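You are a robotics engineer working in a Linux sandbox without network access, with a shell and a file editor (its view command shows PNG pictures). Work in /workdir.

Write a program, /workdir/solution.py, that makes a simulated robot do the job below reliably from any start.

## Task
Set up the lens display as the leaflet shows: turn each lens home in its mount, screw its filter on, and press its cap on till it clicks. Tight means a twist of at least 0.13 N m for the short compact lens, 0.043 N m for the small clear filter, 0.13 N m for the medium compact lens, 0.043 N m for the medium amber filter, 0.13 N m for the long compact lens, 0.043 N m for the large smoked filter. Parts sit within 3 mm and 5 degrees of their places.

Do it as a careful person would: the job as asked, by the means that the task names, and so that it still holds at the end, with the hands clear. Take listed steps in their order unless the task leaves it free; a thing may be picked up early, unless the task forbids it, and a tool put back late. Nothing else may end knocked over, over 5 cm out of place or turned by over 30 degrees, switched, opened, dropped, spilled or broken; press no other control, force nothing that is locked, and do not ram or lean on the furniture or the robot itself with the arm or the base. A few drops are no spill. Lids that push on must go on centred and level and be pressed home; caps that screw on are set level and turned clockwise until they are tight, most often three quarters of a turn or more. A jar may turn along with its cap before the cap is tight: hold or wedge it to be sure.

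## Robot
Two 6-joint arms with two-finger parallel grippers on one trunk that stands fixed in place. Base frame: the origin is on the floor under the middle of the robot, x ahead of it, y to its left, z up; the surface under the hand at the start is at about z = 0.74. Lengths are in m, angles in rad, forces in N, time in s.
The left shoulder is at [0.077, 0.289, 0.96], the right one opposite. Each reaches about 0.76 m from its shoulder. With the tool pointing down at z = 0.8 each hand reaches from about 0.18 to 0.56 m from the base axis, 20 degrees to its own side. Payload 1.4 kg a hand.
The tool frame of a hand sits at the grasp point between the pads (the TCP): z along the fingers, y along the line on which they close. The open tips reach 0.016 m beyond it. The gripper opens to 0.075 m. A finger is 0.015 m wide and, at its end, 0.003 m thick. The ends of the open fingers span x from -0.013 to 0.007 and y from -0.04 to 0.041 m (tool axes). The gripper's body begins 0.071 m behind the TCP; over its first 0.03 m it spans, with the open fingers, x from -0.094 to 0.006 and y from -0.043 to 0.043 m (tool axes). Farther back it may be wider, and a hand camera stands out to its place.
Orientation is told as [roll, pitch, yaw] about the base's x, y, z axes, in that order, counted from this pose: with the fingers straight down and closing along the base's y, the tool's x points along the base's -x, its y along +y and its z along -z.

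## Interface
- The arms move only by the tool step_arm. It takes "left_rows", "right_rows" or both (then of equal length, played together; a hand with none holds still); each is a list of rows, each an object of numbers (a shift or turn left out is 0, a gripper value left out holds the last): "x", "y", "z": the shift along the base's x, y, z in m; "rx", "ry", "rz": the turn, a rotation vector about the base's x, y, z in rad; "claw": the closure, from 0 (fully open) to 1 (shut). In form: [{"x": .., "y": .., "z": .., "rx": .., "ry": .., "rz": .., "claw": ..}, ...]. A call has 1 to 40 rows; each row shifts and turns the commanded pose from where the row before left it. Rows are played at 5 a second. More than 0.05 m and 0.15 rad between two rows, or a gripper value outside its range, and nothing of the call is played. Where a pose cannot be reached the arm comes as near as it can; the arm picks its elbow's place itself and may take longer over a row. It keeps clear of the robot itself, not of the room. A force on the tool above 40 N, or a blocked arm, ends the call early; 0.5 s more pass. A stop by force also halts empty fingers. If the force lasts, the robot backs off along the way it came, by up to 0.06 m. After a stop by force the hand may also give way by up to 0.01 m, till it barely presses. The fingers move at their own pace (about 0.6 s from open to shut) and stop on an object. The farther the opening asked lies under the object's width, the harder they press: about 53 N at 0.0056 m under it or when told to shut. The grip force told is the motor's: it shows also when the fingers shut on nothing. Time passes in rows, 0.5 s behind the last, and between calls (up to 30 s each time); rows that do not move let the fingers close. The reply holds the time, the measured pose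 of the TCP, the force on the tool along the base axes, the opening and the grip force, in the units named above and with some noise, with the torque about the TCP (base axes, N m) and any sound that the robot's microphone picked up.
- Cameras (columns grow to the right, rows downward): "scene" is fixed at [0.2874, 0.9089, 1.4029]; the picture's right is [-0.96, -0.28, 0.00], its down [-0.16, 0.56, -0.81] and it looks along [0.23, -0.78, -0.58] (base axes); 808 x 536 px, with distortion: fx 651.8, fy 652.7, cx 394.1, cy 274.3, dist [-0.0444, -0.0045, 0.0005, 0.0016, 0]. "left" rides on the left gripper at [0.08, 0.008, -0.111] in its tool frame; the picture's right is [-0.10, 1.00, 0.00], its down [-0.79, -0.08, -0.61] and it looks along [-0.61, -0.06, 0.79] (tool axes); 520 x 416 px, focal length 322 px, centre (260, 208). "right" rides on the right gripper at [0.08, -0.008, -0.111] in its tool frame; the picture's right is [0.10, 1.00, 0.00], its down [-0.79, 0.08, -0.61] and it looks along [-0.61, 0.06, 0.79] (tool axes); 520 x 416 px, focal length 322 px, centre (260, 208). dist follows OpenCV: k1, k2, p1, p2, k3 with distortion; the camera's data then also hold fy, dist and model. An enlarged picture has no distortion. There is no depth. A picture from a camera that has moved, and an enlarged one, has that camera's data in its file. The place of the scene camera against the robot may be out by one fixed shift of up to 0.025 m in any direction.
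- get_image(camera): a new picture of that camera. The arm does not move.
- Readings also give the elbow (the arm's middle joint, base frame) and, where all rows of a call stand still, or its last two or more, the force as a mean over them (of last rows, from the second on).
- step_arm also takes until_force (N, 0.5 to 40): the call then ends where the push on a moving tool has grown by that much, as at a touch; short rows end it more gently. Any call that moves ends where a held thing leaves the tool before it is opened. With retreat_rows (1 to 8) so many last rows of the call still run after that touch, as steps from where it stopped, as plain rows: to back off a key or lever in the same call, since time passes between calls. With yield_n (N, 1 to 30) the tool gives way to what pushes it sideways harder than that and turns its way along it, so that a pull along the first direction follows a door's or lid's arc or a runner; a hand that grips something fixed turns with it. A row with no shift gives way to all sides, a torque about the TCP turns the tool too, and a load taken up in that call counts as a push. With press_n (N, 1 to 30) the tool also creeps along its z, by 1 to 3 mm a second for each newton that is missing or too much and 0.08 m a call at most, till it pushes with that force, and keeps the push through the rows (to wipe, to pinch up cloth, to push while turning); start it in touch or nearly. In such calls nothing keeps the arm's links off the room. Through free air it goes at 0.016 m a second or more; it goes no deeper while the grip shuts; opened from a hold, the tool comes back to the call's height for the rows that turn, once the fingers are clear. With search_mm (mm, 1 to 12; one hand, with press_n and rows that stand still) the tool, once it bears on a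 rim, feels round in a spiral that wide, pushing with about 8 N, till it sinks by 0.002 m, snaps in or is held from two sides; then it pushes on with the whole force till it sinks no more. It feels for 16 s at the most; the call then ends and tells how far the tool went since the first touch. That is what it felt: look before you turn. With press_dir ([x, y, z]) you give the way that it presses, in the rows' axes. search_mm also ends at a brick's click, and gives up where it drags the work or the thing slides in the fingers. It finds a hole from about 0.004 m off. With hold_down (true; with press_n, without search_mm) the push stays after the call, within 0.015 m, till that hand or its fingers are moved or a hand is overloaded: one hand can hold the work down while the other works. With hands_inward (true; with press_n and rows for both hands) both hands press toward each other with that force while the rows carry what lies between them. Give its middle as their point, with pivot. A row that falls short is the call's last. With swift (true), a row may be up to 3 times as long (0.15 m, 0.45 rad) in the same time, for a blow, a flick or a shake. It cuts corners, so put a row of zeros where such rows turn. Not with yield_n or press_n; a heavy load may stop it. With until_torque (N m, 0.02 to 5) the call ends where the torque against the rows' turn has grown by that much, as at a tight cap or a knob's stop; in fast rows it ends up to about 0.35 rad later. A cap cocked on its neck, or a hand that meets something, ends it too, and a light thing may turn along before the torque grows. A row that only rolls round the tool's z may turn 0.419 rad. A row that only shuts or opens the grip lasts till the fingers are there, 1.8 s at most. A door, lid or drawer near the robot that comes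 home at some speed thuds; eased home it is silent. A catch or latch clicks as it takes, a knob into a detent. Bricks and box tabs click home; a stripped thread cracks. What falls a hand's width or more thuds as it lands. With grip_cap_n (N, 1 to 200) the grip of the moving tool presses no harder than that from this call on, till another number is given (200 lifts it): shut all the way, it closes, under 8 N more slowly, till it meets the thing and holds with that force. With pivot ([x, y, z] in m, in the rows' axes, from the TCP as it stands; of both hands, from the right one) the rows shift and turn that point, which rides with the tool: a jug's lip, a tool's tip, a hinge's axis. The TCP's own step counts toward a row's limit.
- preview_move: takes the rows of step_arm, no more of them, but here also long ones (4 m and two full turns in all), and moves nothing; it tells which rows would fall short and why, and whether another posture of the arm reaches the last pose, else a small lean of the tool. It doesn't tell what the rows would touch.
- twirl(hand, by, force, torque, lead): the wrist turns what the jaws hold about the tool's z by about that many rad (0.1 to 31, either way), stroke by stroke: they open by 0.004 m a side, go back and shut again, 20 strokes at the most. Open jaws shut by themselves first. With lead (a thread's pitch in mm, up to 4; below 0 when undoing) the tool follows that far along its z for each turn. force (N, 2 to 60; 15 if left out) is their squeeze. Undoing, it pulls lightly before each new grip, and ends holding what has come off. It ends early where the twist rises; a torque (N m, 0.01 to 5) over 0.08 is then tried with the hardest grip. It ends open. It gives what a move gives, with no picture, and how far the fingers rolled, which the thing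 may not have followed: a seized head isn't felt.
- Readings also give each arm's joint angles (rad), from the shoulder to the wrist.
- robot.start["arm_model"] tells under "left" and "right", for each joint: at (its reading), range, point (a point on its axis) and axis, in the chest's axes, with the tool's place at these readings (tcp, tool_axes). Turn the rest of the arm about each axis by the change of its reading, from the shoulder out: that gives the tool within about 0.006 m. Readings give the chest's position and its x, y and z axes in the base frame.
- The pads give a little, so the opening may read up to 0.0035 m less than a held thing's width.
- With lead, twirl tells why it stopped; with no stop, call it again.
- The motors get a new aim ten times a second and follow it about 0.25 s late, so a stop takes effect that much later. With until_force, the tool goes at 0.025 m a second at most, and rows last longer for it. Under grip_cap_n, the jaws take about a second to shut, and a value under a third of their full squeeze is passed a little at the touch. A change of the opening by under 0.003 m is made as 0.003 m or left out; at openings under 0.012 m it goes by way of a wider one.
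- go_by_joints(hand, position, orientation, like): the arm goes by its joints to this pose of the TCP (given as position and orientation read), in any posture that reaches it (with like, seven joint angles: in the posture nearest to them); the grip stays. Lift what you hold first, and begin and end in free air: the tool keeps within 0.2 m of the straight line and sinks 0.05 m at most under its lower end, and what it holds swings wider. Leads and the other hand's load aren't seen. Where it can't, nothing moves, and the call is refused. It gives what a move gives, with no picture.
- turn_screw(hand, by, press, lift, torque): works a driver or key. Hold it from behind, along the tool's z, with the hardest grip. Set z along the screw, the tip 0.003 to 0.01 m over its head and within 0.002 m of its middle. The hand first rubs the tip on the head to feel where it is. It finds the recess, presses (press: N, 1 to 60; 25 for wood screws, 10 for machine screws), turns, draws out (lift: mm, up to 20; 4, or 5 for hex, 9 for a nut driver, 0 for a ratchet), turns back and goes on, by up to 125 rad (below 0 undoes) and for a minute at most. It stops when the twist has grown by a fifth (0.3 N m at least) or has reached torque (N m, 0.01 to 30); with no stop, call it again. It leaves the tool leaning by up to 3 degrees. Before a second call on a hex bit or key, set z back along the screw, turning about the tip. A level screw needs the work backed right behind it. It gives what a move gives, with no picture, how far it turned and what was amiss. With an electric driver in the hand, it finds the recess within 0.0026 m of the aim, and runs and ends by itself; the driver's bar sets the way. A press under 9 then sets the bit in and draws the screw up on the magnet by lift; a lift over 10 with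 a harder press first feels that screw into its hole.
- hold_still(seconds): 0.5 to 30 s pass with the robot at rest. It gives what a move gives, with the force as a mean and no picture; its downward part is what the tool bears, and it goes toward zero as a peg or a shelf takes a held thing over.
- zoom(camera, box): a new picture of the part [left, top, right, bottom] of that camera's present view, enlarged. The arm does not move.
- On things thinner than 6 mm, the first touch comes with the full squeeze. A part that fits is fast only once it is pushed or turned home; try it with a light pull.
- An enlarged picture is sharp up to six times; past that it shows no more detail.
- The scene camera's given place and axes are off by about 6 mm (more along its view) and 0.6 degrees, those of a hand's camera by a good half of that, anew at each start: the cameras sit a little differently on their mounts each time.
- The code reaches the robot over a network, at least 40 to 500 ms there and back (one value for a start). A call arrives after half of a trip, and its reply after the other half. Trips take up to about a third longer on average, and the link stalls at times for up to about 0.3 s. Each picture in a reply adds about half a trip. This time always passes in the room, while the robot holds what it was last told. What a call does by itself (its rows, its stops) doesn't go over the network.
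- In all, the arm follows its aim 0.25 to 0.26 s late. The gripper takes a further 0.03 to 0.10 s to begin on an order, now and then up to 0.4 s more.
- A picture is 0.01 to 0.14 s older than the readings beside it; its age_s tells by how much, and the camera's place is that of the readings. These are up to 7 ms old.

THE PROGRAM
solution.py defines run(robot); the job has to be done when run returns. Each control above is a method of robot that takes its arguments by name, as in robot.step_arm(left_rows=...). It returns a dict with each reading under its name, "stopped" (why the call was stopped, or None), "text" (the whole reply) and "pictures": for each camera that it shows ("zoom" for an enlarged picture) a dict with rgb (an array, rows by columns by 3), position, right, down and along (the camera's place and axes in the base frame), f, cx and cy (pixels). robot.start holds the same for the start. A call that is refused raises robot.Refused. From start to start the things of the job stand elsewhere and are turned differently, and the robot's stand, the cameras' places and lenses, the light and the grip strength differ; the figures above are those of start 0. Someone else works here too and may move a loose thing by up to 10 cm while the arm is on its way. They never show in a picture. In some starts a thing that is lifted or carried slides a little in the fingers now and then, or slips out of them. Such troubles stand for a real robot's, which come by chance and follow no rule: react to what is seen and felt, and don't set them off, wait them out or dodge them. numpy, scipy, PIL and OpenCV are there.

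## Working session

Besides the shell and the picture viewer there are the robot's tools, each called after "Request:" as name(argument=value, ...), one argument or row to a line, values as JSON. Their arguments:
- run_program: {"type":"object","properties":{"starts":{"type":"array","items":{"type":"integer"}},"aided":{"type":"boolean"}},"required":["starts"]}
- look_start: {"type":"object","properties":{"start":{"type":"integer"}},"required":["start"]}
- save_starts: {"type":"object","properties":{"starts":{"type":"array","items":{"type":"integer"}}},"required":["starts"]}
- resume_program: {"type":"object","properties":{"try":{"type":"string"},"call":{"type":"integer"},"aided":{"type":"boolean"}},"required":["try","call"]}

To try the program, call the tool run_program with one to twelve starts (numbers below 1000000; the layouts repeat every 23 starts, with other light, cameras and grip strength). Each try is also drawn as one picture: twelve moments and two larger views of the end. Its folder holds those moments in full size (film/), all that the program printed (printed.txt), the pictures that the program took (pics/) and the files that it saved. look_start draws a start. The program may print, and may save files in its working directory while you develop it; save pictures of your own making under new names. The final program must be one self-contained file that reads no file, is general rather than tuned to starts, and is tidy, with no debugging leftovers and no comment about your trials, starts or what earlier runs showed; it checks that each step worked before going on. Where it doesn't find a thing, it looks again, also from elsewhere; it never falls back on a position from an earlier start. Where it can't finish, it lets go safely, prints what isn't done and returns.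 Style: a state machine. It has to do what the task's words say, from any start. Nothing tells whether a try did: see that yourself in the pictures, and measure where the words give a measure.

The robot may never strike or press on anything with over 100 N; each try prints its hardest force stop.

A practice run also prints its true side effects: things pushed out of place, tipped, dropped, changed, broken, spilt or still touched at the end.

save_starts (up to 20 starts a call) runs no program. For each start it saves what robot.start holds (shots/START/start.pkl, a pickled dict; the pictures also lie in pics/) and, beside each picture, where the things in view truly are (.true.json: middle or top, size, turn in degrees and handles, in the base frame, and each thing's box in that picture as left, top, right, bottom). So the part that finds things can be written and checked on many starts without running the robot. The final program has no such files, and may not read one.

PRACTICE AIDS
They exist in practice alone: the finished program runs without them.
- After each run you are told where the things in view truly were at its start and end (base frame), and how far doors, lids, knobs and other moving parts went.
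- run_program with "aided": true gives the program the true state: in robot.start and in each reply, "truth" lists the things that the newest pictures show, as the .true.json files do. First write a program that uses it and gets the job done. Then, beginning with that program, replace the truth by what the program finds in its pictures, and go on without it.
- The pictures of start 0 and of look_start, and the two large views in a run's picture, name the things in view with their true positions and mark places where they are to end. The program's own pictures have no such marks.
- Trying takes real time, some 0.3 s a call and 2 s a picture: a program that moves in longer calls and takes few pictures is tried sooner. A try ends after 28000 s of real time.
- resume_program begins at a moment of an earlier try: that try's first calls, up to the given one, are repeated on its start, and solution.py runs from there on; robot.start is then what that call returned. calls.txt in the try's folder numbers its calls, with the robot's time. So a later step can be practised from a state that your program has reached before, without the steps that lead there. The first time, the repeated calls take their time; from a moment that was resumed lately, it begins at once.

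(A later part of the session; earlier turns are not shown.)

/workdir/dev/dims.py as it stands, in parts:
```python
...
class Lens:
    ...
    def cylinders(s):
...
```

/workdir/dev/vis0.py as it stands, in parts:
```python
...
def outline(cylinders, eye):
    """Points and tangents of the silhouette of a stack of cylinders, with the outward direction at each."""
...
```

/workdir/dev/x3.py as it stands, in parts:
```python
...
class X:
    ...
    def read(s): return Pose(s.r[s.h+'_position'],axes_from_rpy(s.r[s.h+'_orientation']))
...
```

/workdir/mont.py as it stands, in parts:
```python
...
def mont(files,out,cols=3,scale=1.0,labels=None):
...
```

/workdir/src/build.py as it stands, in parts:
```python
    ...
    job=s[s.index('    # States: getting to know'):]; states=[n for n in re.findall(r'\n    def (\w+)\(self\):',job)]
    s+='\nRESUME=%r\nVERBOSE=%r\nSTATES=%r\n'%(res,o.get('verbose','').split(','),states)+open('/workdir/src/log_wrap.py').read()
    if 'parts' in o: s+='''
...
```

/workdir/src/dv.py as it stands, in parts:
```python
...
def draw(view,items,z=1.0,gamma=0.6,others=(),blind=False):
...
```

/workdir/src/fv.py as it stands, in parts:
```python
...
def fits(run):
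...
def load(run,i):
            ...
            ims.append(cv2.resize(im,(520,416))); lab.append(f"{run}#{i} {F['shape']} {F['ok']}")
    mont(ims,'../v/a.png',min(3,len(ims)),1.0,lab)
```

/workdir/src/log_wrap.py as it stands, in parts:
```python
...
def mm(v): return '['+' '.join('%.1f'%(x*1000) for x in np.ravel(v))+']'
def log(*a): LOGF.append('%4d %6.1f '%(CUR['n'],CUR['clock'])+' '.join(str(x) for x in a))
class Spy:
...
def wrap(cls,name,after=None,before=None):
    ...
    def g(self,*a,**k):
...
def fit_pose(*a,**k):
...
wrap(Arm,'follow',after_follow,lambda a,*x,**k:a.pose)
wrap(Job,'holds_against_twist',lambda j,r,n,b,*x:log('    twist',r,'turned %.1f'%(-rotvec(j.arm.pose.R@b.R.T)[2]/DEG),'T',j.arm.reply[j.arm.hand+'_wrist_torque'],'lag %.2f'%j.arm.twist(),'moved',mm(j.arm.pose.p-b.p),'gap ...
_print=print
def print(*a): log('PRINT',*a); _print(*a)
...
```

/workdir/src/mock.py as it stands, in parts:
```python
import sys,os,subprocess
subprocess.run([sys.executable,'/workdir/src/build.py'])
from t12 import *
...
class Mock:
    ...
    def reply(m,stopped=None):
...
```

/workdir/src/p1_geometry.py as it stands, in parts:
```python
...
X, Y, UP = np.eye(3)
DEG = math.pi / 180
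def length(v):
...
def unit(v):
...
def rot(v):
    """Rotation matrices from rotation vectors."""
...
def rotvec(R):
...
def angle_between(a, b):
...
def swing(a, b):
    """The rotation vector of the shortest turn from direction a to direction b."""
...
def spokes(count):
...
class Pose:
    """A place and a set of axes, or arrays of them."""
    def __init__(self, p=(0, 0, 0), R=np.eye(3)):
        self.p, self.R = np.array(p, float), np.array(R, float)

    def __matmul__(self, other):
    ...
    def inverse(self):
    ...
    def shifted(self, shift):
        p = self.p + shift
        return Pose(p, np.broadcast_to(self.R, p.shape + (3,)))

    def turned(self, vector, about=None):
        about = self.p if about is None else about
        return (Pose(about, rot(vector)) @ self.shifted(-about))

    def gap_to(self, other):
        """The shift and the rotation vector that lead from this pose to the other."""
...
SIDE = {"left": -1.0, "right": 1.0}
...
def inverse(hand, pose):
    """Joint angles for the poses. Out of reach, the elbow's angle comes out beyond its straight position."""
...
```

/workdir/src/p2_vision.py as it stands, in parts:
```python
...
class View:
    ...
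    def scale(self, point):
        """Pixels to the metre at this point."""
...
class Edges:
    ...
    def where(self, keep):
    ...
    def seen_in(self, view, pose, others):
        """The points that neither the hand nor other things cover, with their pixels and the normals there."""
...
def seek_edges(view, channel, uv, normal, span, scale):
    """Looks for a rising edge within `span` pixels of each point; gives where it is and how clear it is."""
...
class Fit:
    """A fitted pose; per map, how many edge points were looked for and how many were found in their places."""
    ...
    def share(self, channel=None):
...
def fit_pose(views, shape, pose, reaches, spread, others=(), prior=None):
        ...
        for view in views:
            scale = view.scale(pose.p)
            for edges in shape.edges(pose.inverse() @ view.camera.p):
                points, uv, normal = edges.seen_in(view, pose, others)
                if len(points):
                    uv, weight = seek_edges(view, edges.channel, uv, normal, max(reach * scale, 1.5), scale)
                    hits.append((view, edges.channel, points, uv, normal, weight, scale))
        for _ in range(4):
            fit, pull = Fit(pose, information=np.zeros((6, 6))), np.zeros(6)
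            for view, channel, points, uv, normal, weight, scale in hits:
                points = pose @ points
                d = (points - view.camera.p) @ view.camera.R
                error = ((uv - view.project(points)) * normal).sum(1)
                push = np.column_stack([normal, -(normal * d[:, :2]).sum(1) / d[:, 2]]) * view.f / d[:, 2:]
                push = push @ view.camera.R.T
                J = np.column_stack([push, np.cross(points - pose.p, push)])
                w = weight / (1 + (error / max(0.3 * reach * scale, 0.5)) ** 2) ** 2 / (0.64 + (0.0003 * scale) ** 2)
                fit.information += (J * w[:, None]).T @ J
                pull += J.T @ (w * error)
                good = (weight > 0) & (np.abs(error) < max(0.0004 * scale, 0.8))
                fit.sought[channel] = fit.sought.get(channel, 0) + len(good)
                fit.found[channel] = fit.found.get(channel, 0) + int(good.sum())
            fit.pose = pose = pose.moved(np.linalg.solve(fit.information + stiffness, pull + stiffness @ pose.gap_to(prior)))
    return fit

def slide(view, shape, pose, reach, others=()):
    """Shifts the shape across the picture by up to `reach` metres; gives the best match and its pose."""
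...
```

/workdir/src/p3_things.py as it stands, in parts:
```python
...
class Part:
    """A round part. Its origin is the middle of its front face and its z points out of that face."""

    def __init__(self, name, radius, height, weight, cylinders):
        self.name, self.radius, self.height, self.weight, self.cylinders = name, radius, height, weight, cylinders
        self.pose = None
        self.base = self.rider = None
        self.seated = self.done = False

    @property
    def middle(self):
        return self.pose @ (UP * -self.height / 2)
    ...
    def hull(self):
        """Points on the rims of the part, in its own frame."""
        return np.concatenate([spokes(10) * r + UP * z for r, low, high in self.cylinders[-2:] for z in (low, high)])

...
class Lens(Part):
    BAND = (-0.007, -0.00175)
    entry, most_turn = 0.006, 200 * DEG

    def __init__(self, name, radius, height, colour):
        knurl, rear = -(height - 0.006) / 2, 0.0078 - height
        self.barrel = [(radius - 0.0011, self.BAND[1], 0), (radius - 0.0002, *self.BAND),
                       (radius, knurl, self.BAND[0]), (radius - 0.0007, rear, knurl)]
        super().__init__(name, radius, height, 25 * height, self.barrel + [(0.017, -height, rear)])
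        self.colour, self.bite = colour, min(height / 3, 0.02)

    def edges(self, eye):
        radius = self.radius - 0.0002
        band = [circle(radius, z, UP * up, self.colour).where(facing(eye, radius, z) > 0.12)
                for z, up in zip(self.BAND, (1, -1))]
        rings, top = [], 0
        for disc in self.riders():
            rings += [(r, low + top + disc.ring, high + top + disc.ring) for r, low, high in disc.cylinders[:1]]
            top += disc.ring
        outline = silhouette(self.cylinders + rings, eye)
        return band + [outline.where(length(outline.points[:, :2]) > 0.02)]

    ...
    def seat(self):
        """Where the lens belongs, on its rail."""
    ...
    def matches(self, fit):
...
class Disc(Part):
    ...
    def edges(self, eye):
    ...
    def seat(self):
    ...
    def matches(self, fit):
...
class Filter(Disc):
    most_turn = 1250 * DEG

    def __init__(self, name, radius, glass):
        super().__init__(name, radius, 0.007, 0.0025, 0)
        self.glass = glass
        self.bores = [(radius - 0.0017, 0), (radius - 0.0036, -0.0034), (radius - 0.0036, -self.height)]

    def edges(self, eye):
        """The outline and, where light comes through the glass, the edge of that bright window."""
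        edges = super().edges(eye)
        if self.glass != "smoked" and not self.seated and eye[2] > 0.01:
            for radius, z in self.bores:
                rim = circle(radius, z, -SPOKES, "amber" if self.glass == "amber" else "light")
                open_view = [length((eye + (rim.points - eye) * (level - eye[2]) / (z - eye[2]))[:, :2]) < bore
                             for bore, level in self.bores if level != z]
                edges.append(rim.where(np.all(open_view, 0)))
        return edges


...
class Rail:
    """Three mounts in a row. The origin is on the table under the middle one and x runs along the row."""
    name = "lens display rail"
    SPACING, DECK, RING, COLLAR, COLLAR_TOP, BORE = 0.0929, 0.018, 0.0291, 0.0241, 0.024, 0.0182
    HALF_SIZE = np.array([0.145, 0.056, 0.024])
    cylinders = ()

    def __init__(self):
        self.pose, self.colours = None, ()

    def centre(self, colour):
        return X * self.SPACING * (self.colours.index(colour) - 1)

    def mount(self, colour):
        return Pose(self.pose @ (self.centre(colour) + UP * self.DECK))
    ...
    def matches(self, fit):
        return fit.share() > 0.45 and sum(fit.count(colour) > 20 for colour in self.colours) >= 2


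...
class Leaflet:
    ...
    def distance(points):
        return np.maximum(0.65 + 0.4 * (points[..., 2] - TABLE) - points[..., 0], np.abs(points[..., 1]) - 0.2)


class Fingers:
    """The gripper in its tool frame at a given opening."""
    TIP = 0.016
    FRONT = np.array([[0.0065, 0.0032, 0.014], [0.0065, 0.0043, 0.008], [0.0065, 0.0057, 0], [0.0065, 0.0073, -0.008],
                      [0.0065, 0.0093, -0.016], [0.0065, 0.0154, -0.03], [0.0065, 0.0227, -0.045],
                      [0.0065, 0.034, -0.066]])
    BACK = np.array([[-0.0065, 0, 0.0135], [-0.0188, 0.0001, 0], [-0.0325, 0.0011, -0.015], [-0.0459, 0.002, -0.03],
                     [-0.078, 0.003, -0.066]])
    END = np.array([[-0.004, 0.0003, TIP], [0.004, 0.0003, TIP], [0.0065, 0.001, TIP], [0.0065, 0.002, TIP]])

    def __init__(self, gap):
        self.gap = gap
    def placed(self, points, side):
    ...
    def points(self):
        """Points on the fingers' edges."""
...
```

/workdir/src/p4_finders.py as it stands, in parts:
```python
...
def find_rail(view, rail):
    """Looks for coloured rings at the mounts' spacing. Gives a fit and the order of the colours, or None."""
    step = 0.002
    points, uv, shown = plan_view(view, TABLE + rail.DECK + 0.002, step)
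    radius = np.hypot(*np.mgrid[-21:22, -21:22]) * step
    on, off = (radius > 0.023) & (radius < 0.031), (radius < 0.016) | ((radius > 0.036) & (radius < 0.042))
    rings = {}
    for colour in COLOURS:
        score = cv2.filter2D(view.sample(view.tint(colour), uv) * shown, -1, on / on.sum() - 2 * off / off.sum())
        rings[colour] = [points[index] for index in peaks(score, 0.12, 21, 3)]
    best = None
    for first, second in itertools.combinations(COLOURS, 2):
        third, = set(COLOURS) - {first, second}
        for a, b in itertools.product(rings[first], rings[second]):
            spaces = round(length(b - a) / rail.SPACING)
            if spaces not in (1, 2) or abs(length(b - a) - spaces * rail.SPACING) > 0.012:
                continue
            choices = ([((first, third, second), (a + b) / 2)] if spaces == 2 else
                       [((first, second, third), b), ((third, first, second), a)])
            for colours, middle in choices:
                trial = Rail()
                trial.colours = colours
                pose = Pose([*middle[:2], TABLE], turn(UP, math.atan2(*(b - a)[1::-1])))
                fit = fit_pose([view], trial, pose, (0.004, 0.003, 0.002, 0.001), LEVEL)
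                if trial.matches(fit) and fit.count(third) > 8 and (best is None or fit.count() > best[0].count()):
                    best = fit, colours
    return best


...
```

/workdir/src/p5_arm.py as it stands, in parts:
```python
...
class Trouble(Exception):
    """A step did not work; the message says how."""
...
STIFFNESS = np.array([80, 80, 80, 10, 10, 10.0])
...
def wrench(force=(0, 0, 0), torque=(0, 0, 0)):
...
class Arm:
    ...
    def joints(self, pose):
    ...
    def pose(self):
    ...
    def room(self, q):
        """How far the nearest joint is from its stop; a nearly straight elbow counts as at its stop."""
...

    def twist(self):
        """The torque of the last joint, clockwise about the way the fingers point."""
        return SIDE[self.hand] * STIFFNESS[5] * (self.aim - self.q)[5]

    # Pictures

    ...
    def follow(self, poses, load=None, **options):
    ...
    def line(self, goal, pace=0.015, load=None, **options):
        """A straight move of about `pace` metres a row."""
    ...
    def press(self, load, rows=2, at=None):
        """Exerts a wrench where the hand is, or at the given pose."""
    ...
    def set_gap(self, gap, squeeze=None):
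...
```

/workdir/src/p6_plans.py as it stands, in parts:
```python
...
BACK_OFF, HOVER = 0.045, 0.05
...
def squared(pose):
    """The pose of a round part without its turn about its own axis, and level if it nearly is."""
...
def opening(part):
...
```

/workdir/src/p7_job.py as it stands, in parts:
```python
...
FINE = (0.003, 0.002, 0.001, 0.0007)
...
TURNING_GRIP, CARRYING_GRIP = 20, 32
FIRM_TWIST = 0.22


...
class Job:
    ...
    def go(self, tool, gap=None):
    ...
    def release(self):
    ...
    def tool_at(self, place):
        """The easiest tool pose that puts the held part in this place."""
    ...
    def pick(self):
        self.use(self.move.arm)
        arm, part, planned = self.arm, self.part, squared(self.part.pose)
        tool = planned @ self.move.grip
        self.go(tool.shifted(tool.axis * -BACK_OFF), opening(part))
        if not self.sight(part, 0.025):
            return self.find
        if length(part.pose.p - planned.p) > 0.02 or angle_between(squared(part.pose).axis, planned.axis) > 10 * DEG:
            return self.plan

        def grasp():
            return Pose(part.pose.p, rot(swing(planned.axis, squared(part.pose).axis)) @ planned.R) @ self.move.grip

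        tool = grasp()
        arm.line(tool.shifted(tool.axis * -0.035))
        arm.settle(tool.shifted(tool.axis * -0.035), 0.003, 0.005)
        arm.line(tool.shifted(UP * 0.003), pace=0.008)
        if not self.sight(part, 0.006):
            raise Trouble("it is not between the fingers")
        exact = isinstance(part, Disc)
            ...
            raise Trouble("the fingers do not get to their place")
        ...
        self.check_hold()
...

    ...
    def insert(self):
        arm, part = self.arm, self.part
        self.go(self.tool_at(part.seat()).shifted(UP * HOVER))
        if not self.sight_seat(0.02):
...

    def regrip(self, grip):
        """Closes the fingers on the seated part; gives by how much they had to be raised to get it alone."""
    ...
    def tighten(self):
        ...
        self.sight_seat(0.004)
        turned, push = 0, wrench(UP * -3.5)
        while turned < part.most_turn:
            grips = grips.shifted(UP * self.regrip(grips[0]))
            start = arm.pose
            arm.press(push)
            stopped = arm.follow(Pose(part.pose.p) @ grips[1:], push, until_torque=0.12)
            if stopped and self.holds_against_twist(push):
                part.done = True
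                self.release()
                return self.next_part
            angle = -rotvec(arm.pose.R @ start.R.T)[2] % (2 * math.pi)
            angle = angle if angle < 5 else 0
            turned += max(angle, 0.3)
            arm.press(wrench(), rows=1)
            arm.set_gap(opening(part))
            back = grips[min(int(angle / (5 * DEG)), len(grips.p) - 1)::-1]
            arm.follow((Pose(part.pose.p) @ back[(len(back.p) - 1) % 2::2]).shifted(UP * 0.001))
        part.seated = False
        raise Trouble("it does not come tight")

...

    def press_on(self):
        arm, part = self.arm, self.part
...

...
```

View /workdir/v/a.png

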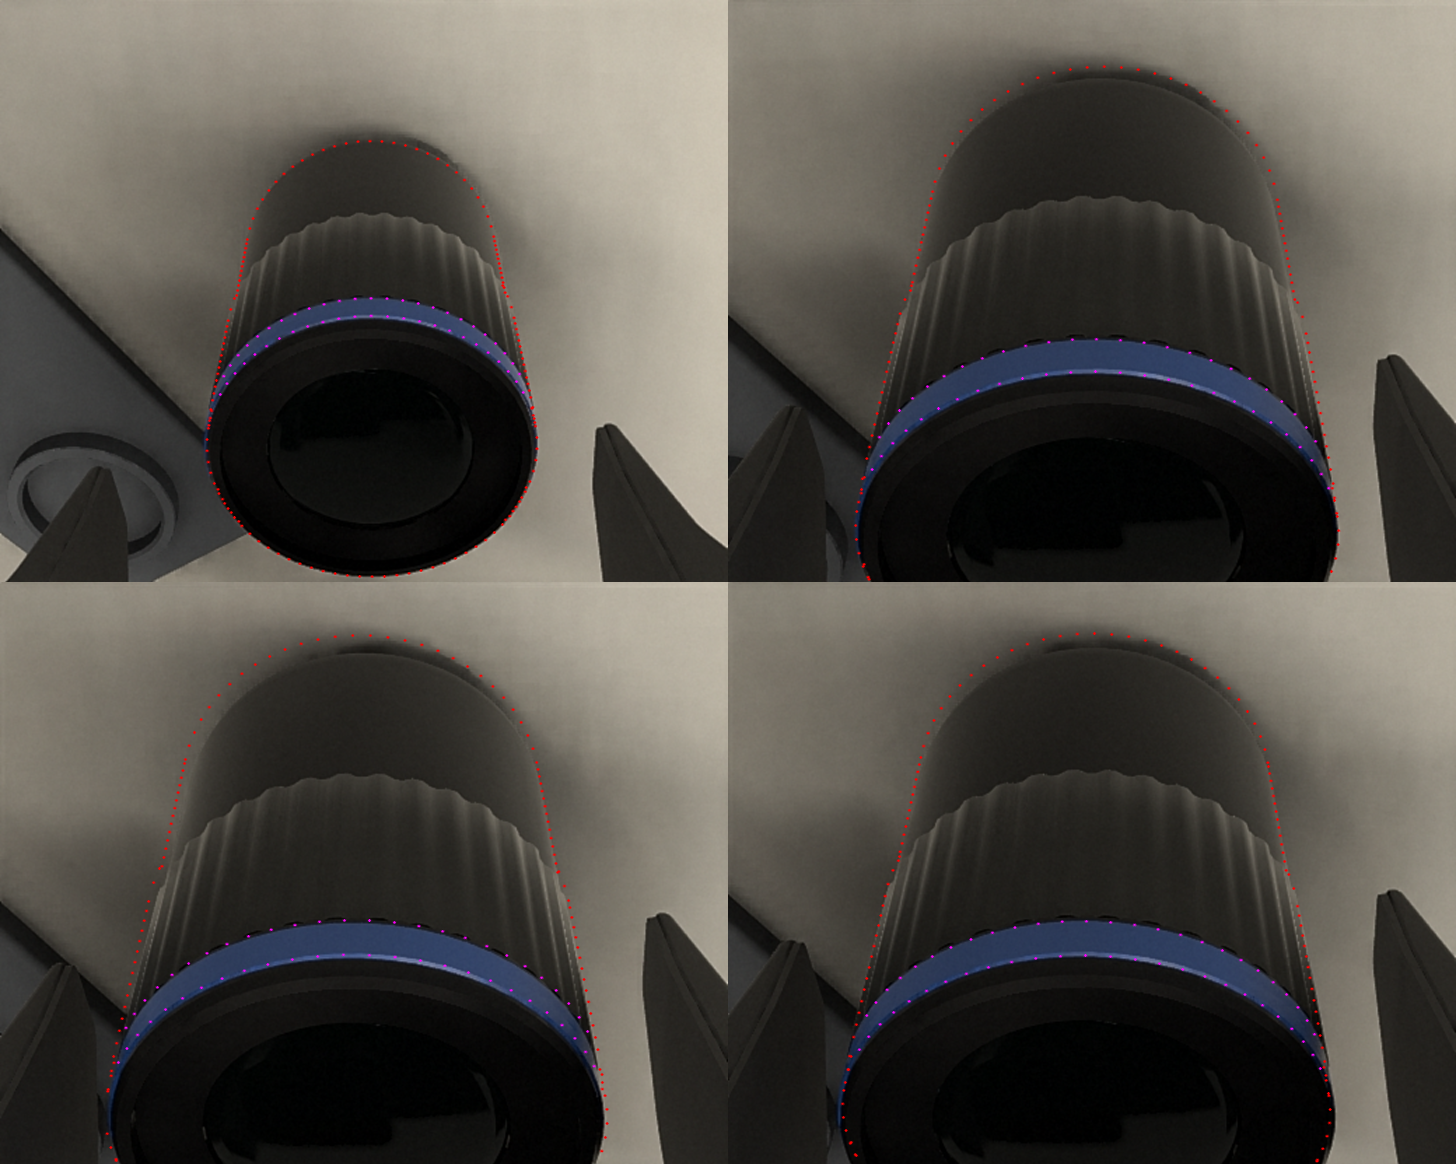

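```bash
cd /workdir/src; grep -h "twist\|stroke" ../runs/023_start*/log.txt | cut -c1-190 | head -40; python - <<'EOF'
import re
def sub(f,a,b,n=1):
    s=open(f).read(); assert s.count(a)>=1,(f,a); open(f,'w').write(s.replace(a,b) if n==0 else s.replace(a,b,n))
sub('p1_geometry.py','''        self.p, self.R = np.array(p, float), np.array(R, float)
''','''        p, R = np.array(p, float), np.array(R, float)
        count = np.broadcast_shapes(p.shape[:-1], R.shape[:-2])
        self.p, self.R = np.broadcast_to(p, count + (3,)), np.broadcast_to(R, count + (3, 3))
''')
sub('p1_geometry.py','''        p = self.p + shift
        return Pose(p, np.broadcast_to(self.R, p.shape + (3,)))''','''        return Pose(self.p + shift, self.R)''')
sub('p1_geometry.py','''return (Pose(about, rot(vector)) @ self.shifted(-about))''','''return Pose(about, rot(vector)) @ self.shifted(-about)''')
sub('p3_things.py','''        return np.concatenate([spokes(10) * r + UP * z for r, low, high in self.cylinders[-2:] for z in (low, high)])''',
'''        (barrel, shoulder, _), (foot, _, _) = self.cylinders[-2:]
        return np.concatenate([spokes(10) * r + UP * z for r, z in ((self.radius, 0), (barrel, shoulder), (foot, -self.height))])''')
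sub('p3_things.py','''        return band + [outline.where(length(outline.points[:, :2]) > 0.02)]''',
'''        mirrors_table = length(eye) < 0.2 and unit(eye)[2] > 0.7
        lowest = self.BAND[0] - 0.001 if mirrors_table else -self.height
        return band + [outline.where((length(outline.points[:, :2]) > 0.02) & (outline.points[:, 2] > lowest))]''')
sub('p3_things.py','''fit.share() > 0.45 and sum(fit.count(colour) > 20 for colour in self.colours) >= 2''','''fit.share() > 0.45 and max(fit.count(colour) for colour in self.colours) > 20''')
sub('p4_finders.py','''                if trial.matches(fit) and fit.count(third) > 8 and (best''','''                counts = sorted(fit.count(colour) for colour in colours)
                if trial.matches(fit) and counts[0] > 8 and counts[1] > 20 and (best''')
sub('p3_things.py','''np.abs(points[..., 1]) - 0.2)''','''np.abs(points[..., 1] - 0.15) - 0.25)''')
EOF
cat > t15.py <<'EOF'
from fv import *
for run in ('23_0','23_16','23_19','23_20'):
  for i,F in enumerate(fits(run)['fits']):
    if F['kind']!='match' or 'lens' not in F['shape'] or 'rail' in F['shape']: continue
    F,j,v,sh=load(run,i); g=Pose(*F['guess']); eye=g.inverse()@v.camera.p
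    if not(length(eye)<0.2 and unit(eye)[2]>0.7): continue
    LAST=[]; 
    others=[p for p in j.placed() if p is not sh]; ray=unit(g.p-v.camera.p); reach=F['reach']
    fs=[fit_pose([v],sh,slide(v,sh,g.shifted(ray*d),reach,others)[1],FINE,F['spread'],others,None if reach>0.01 else g) for d in (0,-0.005,0.005)]
    f=max(fs,key=Fit.count)
    print(run,i,sh.name,'seated' if sh.seated else '',reach,F['ok'],[x.count() for x in fs],'%.2f'%f.share(),sh.matches(f),(f.pose.p*1000).round(1),((f.pose.p-F['fit'][0])*1000).round(1),'tilt %.1f'%(angle_between(f.pose.axis,UP)/DEG))
EOF
python t15.py
```

```text
  86  158.3     stroke 58 of -175 lean 0 off [-3.6 -1.2 -1.3] T [-0.21, 0.03, -0.07] F [1.6, 0.3, 0.8] gap [49.1]
  87  159.7     twist False turned 3.3 T [0.0, 0.05, 0.14] lag 0.34 moved [-0.2 -0.2 -0.4] gap [49.1]
  93  170.2     stroke 2 of -174 lean 0 off [-4.4 -2.7 -1.2] T [-0.2, -0.17, -0.12] F [-0.4, 0.8, 0.9] gap [49.3]
  94  172.0     twist False turned 3.7 T [-0.04, -0.14, 0.14] lag 0.27 moved [0.0 0.3 -0.4] gap [49.1]
 100  180.6     stroke 2 of -174 lean 0 off [-3.0 -2.4 -0.8] T [-0.14, -0.2, -0.07] F [-0.6, 0.6, 2.0] gap [49.3]
 101  182.0     twist False turned 3.9 T [-0.07, -0.12, 0.16] lag 0.27 moved [-1.4 0.7 -0.8] gap [49.1]
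 108  191.0     stroke 2 of -174 lean 0 off [-2.5 -1.2 -0.2] T [-0.12, -0.11, -0.09] F [0.3, 0.6, 0.2] gap [49.3]
 109  193.1     twist False turned 3.5 T [-0.03, -0.11, 0.19] lag 0.31 moved [-0.1 0.1 -0.8] gap [49.3]
 116  202.2     stroke 1 of -174 lean 0 off [-2.9 -1.9 -0.1] T [-0.18, -0.14, -0.07] F [0.6, -0.8, 1.0] gap [49.3]
 117  204.0     twist False turned 3.8 T [-0.02, -0.05, 0.14] lag 0.29 moved [-1.0 0.0 -0.6] gap [49.3]
 123  212.1     stroke 2 of -174 lean 1 off [-2.6 -1.8 -0.7] T [-0.18, -0.13, -0.17] F [1.1, 0.4, 1.8] gap [49.1]
 124  213.4     twist False turned 3.5 T [-0.12, -0.16, 0.1] lag 0.29 moved [0.0 0.8 -0.7] gap [49.1]
 131  222.9     stroke 2 of -174 lean 0 off [-2.4 -1.6 0.2] T [-0.12, -0.17, -0.09] F [0.4, 0.5, 2.5] gap [49.1]
 132  225.2     twist False turned 4.0 T [-0.06, -0.16, 0.12] lag 0.27 moved [-1.2 -0.1 -1.0] gap [49.1]
 138  233.7     stroke 2 of -174 lean 0 off [-2.8 -2.0 -0.9] T [-0.15, -0.15, -0.16] F [-0.1, 0.7, 3.5] gap [49.1]
 139  235.2     twist False turned 3.4 T [-0.17, -0.17, 0.05] lag 0.34 moved [-1.1 0.7 -0.7] gap [49.1]
 146  244.2     stroke 3 of -174 lean 0 off [-4.2 -3.0 -0.8] T [-0.21, -0.13, -0.15] F [0.3, 1.7, 1.9] gap [49.1]
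 147  245.6     twist False turned 3.3 T [0.09, 0.01, 0.12] lag 0.33 moved [-0.2 0.8 -0.5] gap [49.1]
 153  255.2     stroke 3 of -174 lean 0 off [-2.9 -2.2 -0.4] T [-0.18, -0.17, -0.15] F [-0.2, 0.2, 2.8] gap [49.1]
 154  256.6     twist False turned 3.4 T [-0.24, -0.17, 0.12] lag 0.36 moved [-1.5 0.3 -0.8] gap [49.1]
 273  438.0     stroke 60 of -176 lean 1 off [-3.0 -1.8 1.3] T [-0.08, 0.01, -0.05] F [0.3, 0.3, -0.3] gap [53.3]
 274  439.5     twist False turned 3.6 T [0.04, 0.06, 0.19] lag 0.31 moved [-0.7 -0.8 -0.7] gap [53.3]
 281  450.8     stroke 1 of -175 lean 1 off [-3.6 -3.4 0.2] T [-0.19, -0.25, -0.08] F [-1.1, 0.3, 1.9] gap [53.8]
 282  452.1     twist True turned 3.1 T [-0.08, -0.23, 0.27] lag 0.41 moved [-1.0 -0.2 -0.9] gap [53.8]
  86  156.5     stroke 60 of -175 lean 0 off [-1.9 -4.6 -1.6] T [-0.24, -0.03, -0.13] F [0.7, 1.3, -0.5] gap [49.3]
  87  157.9     twist False turned 3.4 T [0.08, -0.01, 0.21] lag 0.32 moved [-0.3 -0.2 -0.8] gap [49.3]
  94  169.0     stroke 1 of -175 lean 0 off [-1.3 -4.7 -1.3] T [-0.21, -0.26, -0.07] F [-0.7, 0.8, 2.4] gap [49.4]
  95  170.3     twist True turned 3.3 T [-0.1, -0.24, 0.3] lag 0.35 moved [-0.7 0.4 -1.1] gap [49.4]
23_0 1 short lens  0.025 False [4, 4, 2] 0.04 False [532.4 239.9 793. ] [-5.2 -2.   6.1] tilt 1.1
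23_0 9 short lens seated 0.02 True [94, 94, 94] 0.83 True [292.7  84.3 798.5] [ 0.6  0.5 -1.4] tilt 0.2
23_0 10 short lens seated 0.004 True [81, 81, 81] 0.76 True [291.9  83.5 799.2] [ 0.6  0.5 -0.9] tilt 0.2
23_0 50 medium lens seated 0.02 True [92, 92, 92] 0.83 True [384.6  88.8 812.7] [ 0.   0.  -0.1] tilt 0.1
23_0 51 medium lens seated 0.004 True [69, 68, 68] 0.76 True [384.1  87.9 813.3] [ 0.   0.  -0.1] tilt 0.2
23_0 56 long lens  0.025 True [104, 17, 101] 0.95 True [700.3 543.  771.2] [-2.1  1.5  1.3] tilt 90.5
23_0 63 long lens  0.025 True [27, 33, 25] 0.30 False [478.7 537.3 824.4] [-0.3 -2.   1.7] tilt 1.8
23_0 66 long lens  0.025 True [42, 41, 28] 0.38 False [479.8 539.4 822.5] [-1.  -1.9  2.9] tilt 1.4
23_0 69 long lens  0.025 True [42, 42, 23] 0.38 False [480.5 539.7 821.8] [-0.3 -1.5  2. ] tilt 2.0
23_0 72 long lens  0.025 True [28, 58, 41] 0.53 True [478.2 538.9 824.3] [-2.6 -2.5  4.7] tilt 2.5
23_0 75 long lens  0.025 True [76, 41, 28] 0.68 True [480.7 541.3 819.9] [0.1 0.1 0.2] tilt 0.8
23_0 78 long lens  0.025 True [47, 37, 34] 0.42 False [480.2 539.4 822.3] [-0.5 -1.9  2.6] tilt 3.1
23_0 81 long lens  0.025 True [22, 49, 40] 0.45 False [476.7 537.2 827. ] [-3.9 -3.8  7.2] tilt 3.4
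23_16 9 short lens seated 0.02 True [91, 91, 91] 0.78 True [387.1  77.5 798.2] [ 0.8  0.7 -1.5] tilt 0.2
23_16 10 short lens seated 0.004 True [97, 99, 97] 0.88 True [387.2  76.9 798.7] [ 0.7  0.7 -1. ] tilt 0.4
23_16 12 medium lens  0.025 True [24, 80, 88] 0.77 True [352.3 245.5 794.4] [-0.8 -0.   0.9] tilt 0.3
23_16 16 medium lens  0.025 True [108, 43, 62] 0.96 True [353.4 245.1 794.2] [-0.8 -0.1  1. ] tilt 0.8
```

```bash
cd /workdir/src; cat > t14.py <<'EOF'
from fv import *
ims=[]
F,j,v,sh=load('23_0',63)
g=Pose(*F['guess']); ray=unit(g.p-v.camera.p)
sc,s=slide(v,sh,g,0.025); print(sc,s.p)
def show(pose,reach):
    im=draw(v,[(sh,pose)],2,gamma=0.7); scale=v.scale(pose.p)
    for e in sh.edges(pose.inverse()@v.camera.p):
        P,uv,n=e.seen_in(v,pose,())
        u,w=seek_edges(v,e.channel,uv,n,reach*scale,scale)
        for a,b,c in zip(uv,u,w):
            if c>0: cv2.line(im,tuple(np.int32(a*2)),tuple(np.int32(b*2)),(0,int(100+155*c),0),2)
    ims.append(im[350:,200:850])
for r in FINE:
    show(s,r); f=fit_pose([v],sh,s,(r,),F['spread']); s=f.pose; print(r,f.count(),s.p,s.axis)
mont(ims,'../v/a.png',2)
EOF
python t14.py
```

```text
0.3793782762118748 [0.4809 0.5407 0.8203]
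0.003 82 [0.4776 0.5388 0.8245] [ 0.0172 -0.0133  0.9998]
0.002 107 [0.481  0.5405 0.8199] [ 0.0124 -0.0166  0.9998]
0.001 101 [0.4811 0.5406 0.8199] [ 0.0081 -0.01    0.9999]
0.0007 95 [0.4811 0.5407 0.8198] [ 0.0051 -0.0078  1.    ]
```

View /workdir/v/a.png

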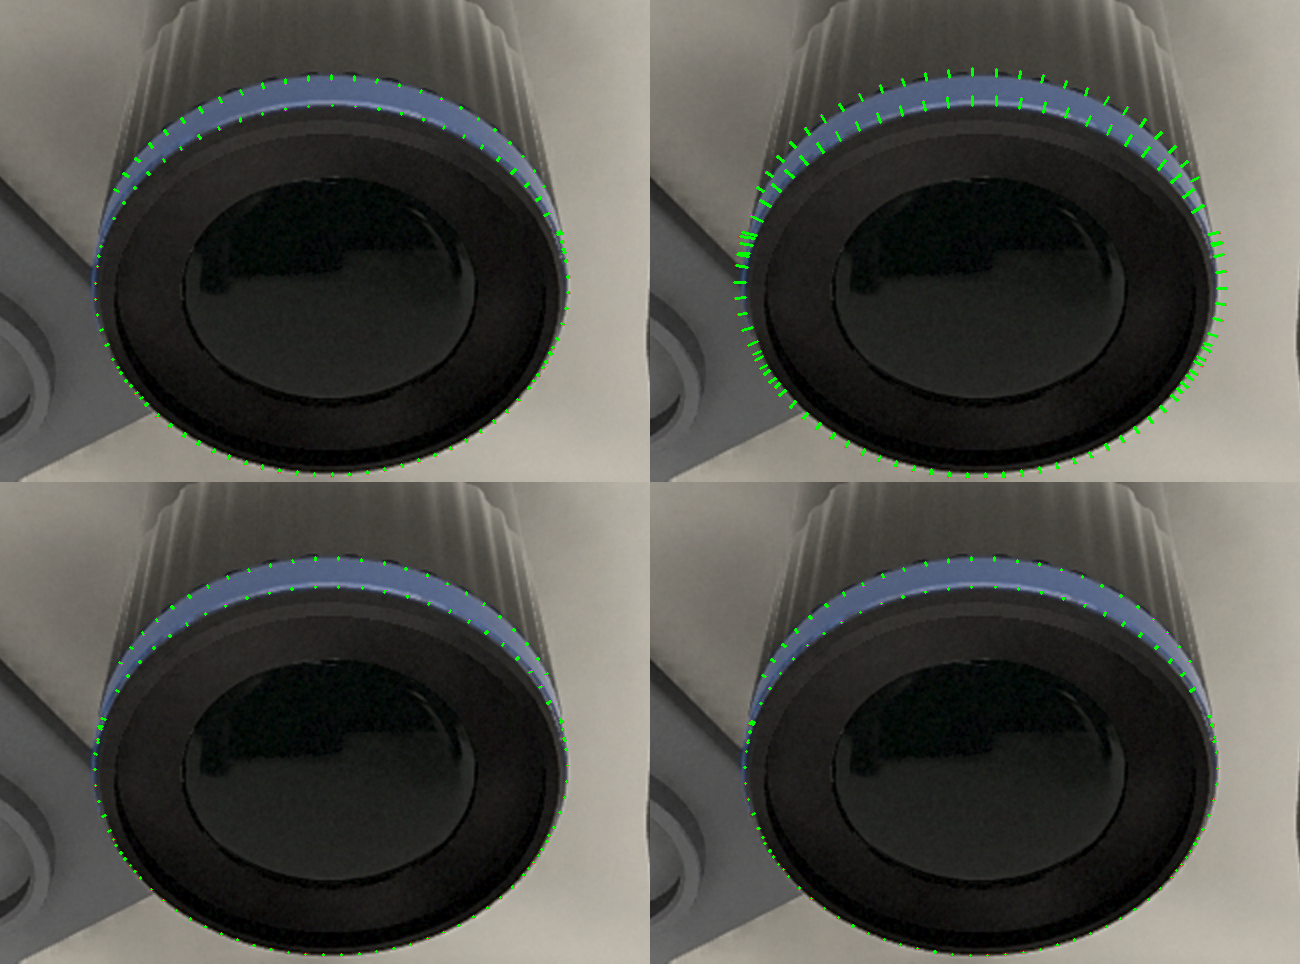

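```bash
cd /workdir/src; cat > ed.py <<'EOF'
def sub(f,a,b,n=1):
    import glob
    f=glob.glob('/workdir/src/'+f+'*.py')[0]
    s=open(f).read(); assert s.count(a)>=1,(f,a[:80]); assert n==0 or s.count(a)==1,('many',a[:80]); open(f,'w').write(s.replace(a,b))
def between(f,a,b,new):
    import glob
    f=glob.glob('/workdir/src/'+f+'*.py')[0]
    s=open(f).read(); i=s.index(a); k=s.index(b,i+1) if b else len(s); open(f,'w').write(s[:i]+new+s[k:])
EOF
python - <<'EOF'
from ed import *
sub('p2','''                J = np.column_stack([push, np.cross(points - pose.p, push)])
''','''                J = np.column_stack([push, np.cross(points - pose.p, push) @ turns])
''')
sub('p2','''            fit, pull = Fit(pose, information=np.zeros((6, 6))), np.zeros(6)
''','''            fit, pull = Fit(pose, information=np.zeros((6, 6))), np.zeros(6)
            turns = np.eye(3) - shape.is_round * np.outer(pose.axis, pose.axis)
''')
sub('p3','''its z points out of that face."""
''','''its z points out of that face."""
    is_round = True
''')
sub('p3','''    cylinders = ()
''','''    cylinders, is_round = (), False
''')
sub('p3','''    TIP = 0.016
''','''    TIP, is_round = 0.016, False
''')
EOF
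python t15.py; sed -i 's/length(eye) < 0.2 and unit/length(eye) < 0.02 and unit/' p3_things.py; echo; python t15.py
```

```text
23_0 1 short lens  0.025 False [2, 2, 4] 0.04 False [536.3 239.  790.1] [-1.3 -2.8  3.1] tilt 0.4
23_0 9 short lens seated 0.02 True [94, 94, 94] 0.83 True [292.7  84.3 798.5] [ 0.6  0.5 -1.4] tilt 0.2
23_0 10 short lens seated 0.004 True [81, 81, 81] 0.76 True [291.9  83.5 799.2] [ 0.6  0.5 -0.9] tilt 0.2
23_0 50 medium lens seated 0.02 True [92, 92, 92] 0.83 True [384.6  88.8 812.7] [ 0.   0.  -0.1] tilt 0.1
23_0 51 medium lens seated 0.004 True [68, 69, 69] 0.76 True [384.1  87.9 813.3] [ 0.   0.  -0.1] tilt 0.2
23_0 56 long lens  0.025 True [110, 111, 110] 1.00 True [701.6 542.  770.2] [-0.8  0.5  0.3] tilt 90.7
23_0 63 long lens  0.025 True [97, 97, 97] 0.87 True [481.1 540.7 819.8] [ 2.1  1.3 -2.9] tilt 0.5
23_0 66 long lens  0.025 True [97, 97, 97] 0.88 True [480.8 541.3 819.8] [0.1 0.1 0.1] tilt 0.7
23_0 69 long lens  0.025 True [99, 98, 99] 0.88 True [480.9 541.3 819.8] [0.1 0.1 0.1] tilt 0.7
23_0 72 long lens  0.025 True [94, 94, 94] 0.86 True [480.9 541.4 819.7] [0.1 0.1 0.1] tilt 0.6
23_0 75 long lens  0.025 True [97, 97, 98] 0.88 True [480.7 541.3 819.8] [0.1 0.1 0.1] tilt 0.7
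23_0 78 long lens  0.025 True [98, 100, 99] 0.89 True [480.8 541.4 819.9] [0.  0.1 0.2] tilt 0.6
23_0 81 long lens  0.025 True [97, 97, 97] 0.88 True [480.7 541.2 820. ] [0.  0.1 0.2] tilt 0.6
23_16 9 short lens seated 0.02 True [91, 91, 91] 0.78 True [387.1  77.5 798.2] [ 0.8  0.7 -1.5] tilt 0.2
23_16 10 short lens seated 0.004 True [97, 99, 97] 0.88 True [387.2  76.9 798.7] [ 0.7  0.7 -1. ] tilt 0.4
23_16 12 medium lens  0.025 True [108, 108, 108] 0.99 True [352.6 245.4 794.3] [-0.5 -0.1  0.7] tilt 0.9
23_16 16 medium lens  0.025 True [110, 111, 111] 0.97 True [353.5 245.3 794.2] [-0.7  0.   1. ] tilt 0.9

23_0 1 short lens  0.025 False [2, 3, 5] 0.03 False [536.6 240.  791. ] [-0.9 -1.8  4.1] tilt 0.2
23_0 9 short lens seated 0.02 True [141, 142, 140] 0.86 True [292.1  83.7 799.9] [ 0. -0.  0.] tilt 1.0
23_0 10 short lens seated 0.004 True [150, 150, 150] 0.94 True [291.3  83.  800.1] [-0. -0.  0.] tilt 0.7
23_0 50 medium lens seated 0.02 True [133, 134, 133] 0.77 True [384.6  88.8 812.8] [-0. -0.  0.] tilt 0.2
23_0 51 medium lens seated 0.004 True [113, 113, 113] 0.74 True [384.   87.9 813.3] [ 0.  0. -0.] tilt 0.0
23_0 56 long lens  0.025 True [171, 171, 171] 0.88 True [701.8 541.7 770.4] [-0.7  0.3  0.5] tilt 89.2
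23_0 63 long lens  0.025 True [167, 168, 168] 0.84 True [481.2 540.7 819.5] [ 2.2  1.3 -3.2] tilt 0.9
23_0 66 long lens  0.025 True [161, 162, 161] 0.81 True [480.9 541.4 819.6] [ 0.1  0.2 -0.1] tilt 0.8
23_0 69 long lens  0.025 True [169, 169, 170] 0.85 True [480.9 541.3 819.7] [ 0.1  0.1 -0.1] tilt 0.9
23_0 72 long lens  0.025 True [166, 171, 165] 0.85 True [481.1 541.5 819.5] [ 0.3  0.2 -0.1] tilt 1.0
23_0 75 long lens  0.025 True [166, 165, 165] 0.83 True [480.7 541.3 819.6] [ 0.1  0.1 -0.1] tilt 1.0
23_0 78 long lens  0.025 True [161, 166, 160] 0.83 True [480.9 541.5 819.6] [ 0.2  0.2 -0.1] tilt 0.9
23_0 81 long lens  0.025 True [162, 161, 161] 0.81 True [480.7 541.2 819.7] [ 0.1  0.2 -0.1] tilt 0.9
23_16 9 short lens seated 0.02 True [150, 147, 151] 0.88 True [386.3  76.8 799.6] [-0. -0.  0.] tilt 0.9
23_16 10 short lens seated 0.004 True [157, 157, 157] 0.95 True [386.6  76.2 799.7] [ 0.  0. -0.] tilt 0.7
23_16 12 medium lens  0.025 True [130, 126, 133] 0.75 True [353.5 245.2 793.1] [ 0.4 -0.2 -0.4] tilt 0.3
23_16 16 medium lens  0.025 True [136, 137, 133] 0.77 True [354.3 245.1 793.2] [ 0.1 -0.1 -0. ] tilt 0.4
```

```bash
cd /workdir/src; sed -i 's/length(eye) < 0.02 and unit/length(eye) < 0.2 and unit/' p3_things.py; python - <<'EOF'
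from ed import *
between('p7','        turned, push = 0, wrench(UP * -3.5)','    def press_on','''        turned, push = 0, wrench(UP * -3.5)
        while turned < part.most_turn:
            grips = grips.shifted(UP * self.regrip(grips[0]))
            start = arm.pose
            arm.press(push)
            stopped = arm.follow(Pose(part.pose.p) @ grips[1:], push, until_torque=part.twist)
            angle = (0.5 - rotvec(arm.pose.R @ start.R.T)[2]) % (2 * math.pi) - 0.5
            if stopped and angle < 10 * DEG:
                part.done = True
                self.release()
                return self.next_part
            turned += max(angle, 0.3)
            arm.press(wrench(), rows=1)
            arm.set_gap(opening(part))
            back = grips[min(int(angle / (5 * DEG)), len(grips.p) - 1)::-1]
            arm.follow((Pose(part.pose.p) @ back[(len(back.p) - 1) % 2::2]).shifted(UP * 0.001))
        raise Trouble("it does not come tight")

''')
sub('p7','FIRM_TWIST = 0.22\n','')
sub('p3','entry, most_turn = 0.006, 200 * DEG','entry, most_turn, twist = 0.006, 200 * DEG, 0.17')
sub('p3','most_turn = 1250 * DEG','most_turn, twist = 1250 * DEG, 0.1')
sub('p7','''        self.go(self.tool_at(part.seat()).shifted(UP * HOVER))''','''        self.go(self.tool_at(part.seat()).shifted(UP * 0.038))''')
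sub('p7','''        if length(part.pose.p - planned.p) > 0.02 or angle_between(squared(part.pose).axis, planned.axis) > 10 * DEG:
            return self.plan

        def grasp():
            return Pose(part.pose.p, rot(swing(planned.axis, squared(part.pose).axis)) @ planned.R) @ self.move.grip

        tool = grasp()
''','''
        def grasp():
            return Pose(part.pose.p, rot(swing(planned.axis, squared(part.pose).axis)) @ planned.R) @ self.move.grip

        change, tool = tool.gap_to(grasp()), grasp()
        if length(change[:3]) > 0.02 or length(change[3:]) > 10 * DEG or arm.room(arm.joints(tool)) < 0.03:
            return self.plan
''')
sub('log_wrap','''wrap(Job,'holds_against_twist',lambda j,r,n,b,*x:log('    twist',r,'turned %.1f'%(-rotvec(j.arm.pose.R@b.R.T)[2]/DEG),'T',j.arm.reply[j.arm.hand+'_wrist_torque'],'lag %.2f'%j.arm.twist(),'moved',mm(j.arm.pose.p-b.p),'gap',mm(j.arm.gap)),lambda j,*x:j.arm.pose)
''','''wrap(Arm,'press',lambda a,r,n,b,load,rows=2,at=None:log('    press',load[:3],'moved',mm(a.pose.p-at.p),'rot %.1f'%(length(a.pose.gap_to(at)[3:])/DEG),'F',a.reply[a.hand+'_ft_force'],'gap',mm(a.gap)) if at is not None else None)
''')
sub('p5','''    def twist(self):
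        """The torque of the last joint, clockwise about the way the fingers point."""
        return SIDE[self.hand] * STIFFNESS[5] * (self.aim - self.q)[5]

''','')
EOF
python build.py; cat mock.py | head -40
```

```text
1852 lines
import sys,os,subprocess
subprocess.run([sys.executable,'/workdir/src/build.py'])
from t12 import *
import t12
src=open('/workdir/solution.py').read(); G={}; exec(compile(src,'solution.py','exec'),G); os.chdir('/tmp')
s=int(sys.argv[1]); P,T=B[s]; _,_,spots=bed(s); Pose=G['Pose']
class Mock:
    class Refused(Exception): pass
    def __init__(m):
        m.start=st; m.pose={h:G['Arm'](FakeRobot(st),h).pose for h in SIDE}; m.pose={h:G['forward'](h,G['inverse'](h,readpose(st,h))) for h in SIDE}; m.gap={h:0.075 for h in SIDE}; m.t=0; m.mount={h:m.pose[h].inverse()@G['camera_of'](st['pictures'][h]) for h in SIDE}; m.k=0
    def reply(m,stopped=None):
        r=dict(stopped=stopped,text='click',clock=m.t)
        for h in SIDE: r.update({h+'_position':m.pose[h].p,h+'_orientation':Rotation.from_matrix(m.pose[h].R@FINGERS_DOWN).as_euler('xyz'),h+'_finger_gap':m.gap[h],h+'_wrist_torque':[0,0,0.3],h+'_ft_force':[0,0,0],h+'_grasp_force':0})
        return r
    def go_by_joints(m,**k): return m.reply()
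    def step_arm(m,left_rows=None,right_rows=None,**o):
        h='left' if left_rows else 'right'; j=J and J[0]; assert 1<=len(left_rows or right_rows)<=40
        for r in left_rows or right_rows:
            d=np.array([r[k] for k in ('x','y','z','rx','ry','rz')]); assert length(d[:3])<=0.05 and length(d[3:])<=0.15; m.pose[h]=m.pose[h].moved(d); m.t+=0.2
            if 'claw' in r: m.gap[h]=0.075*(1-r['claw']) if r['claw']<1 else 2*j.part.radius-0.0005
        m.t+=0.7; m.k+='until_torque' in o
        return m.reply('torque' if 'until_torque' in o and m.k%3==0 else None)
    def get_image(m,camera):
        c=m.pose[camera]@m.mount[camera]; p=dict(st['pictures'][camera]); p.update(position=c.p,right=c.R[:,0],down=c.R[:,1],along=c.R[:,2]); return dict(pictures={camera:p,'zoom':p})
    def zoom(m,camera,box): assert 0<=box[0]<box[2]<=520 and 0<=box[1]<box[3]<=416,box; return m.get_image(camera)
J=[]; Job=G['Job']
def calibrate(j):
    J.append(j); j.rail.pose=Pose(*P['rail']); j.rail.colours=('yellow','green','blue'); j.spots=spots
    for p in j.parts: p.pose=Pose(*P[p.name])
    j.view_from_afar(j.rail.pose.p,0.28,-0.2,0.9)
    return j.next_part
Job.calibrate=calibrate; G['calibrate_camera']=lambda *a:None; Job.match=lambda j,v,sh,g,r,sp:g; G['looks_like']=lambda *a:True
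def search(j,v,w): pass
Job.search=search
def lower(a,goal,push): a.line(goal,pace=0.003)
G['Arm'].lower=lower; G['BACKLASH'][:]=1e-9; G['STIFFNESS'][:]=1e9
G['run'](Mock()); print(G['LOGF'][-1])
```

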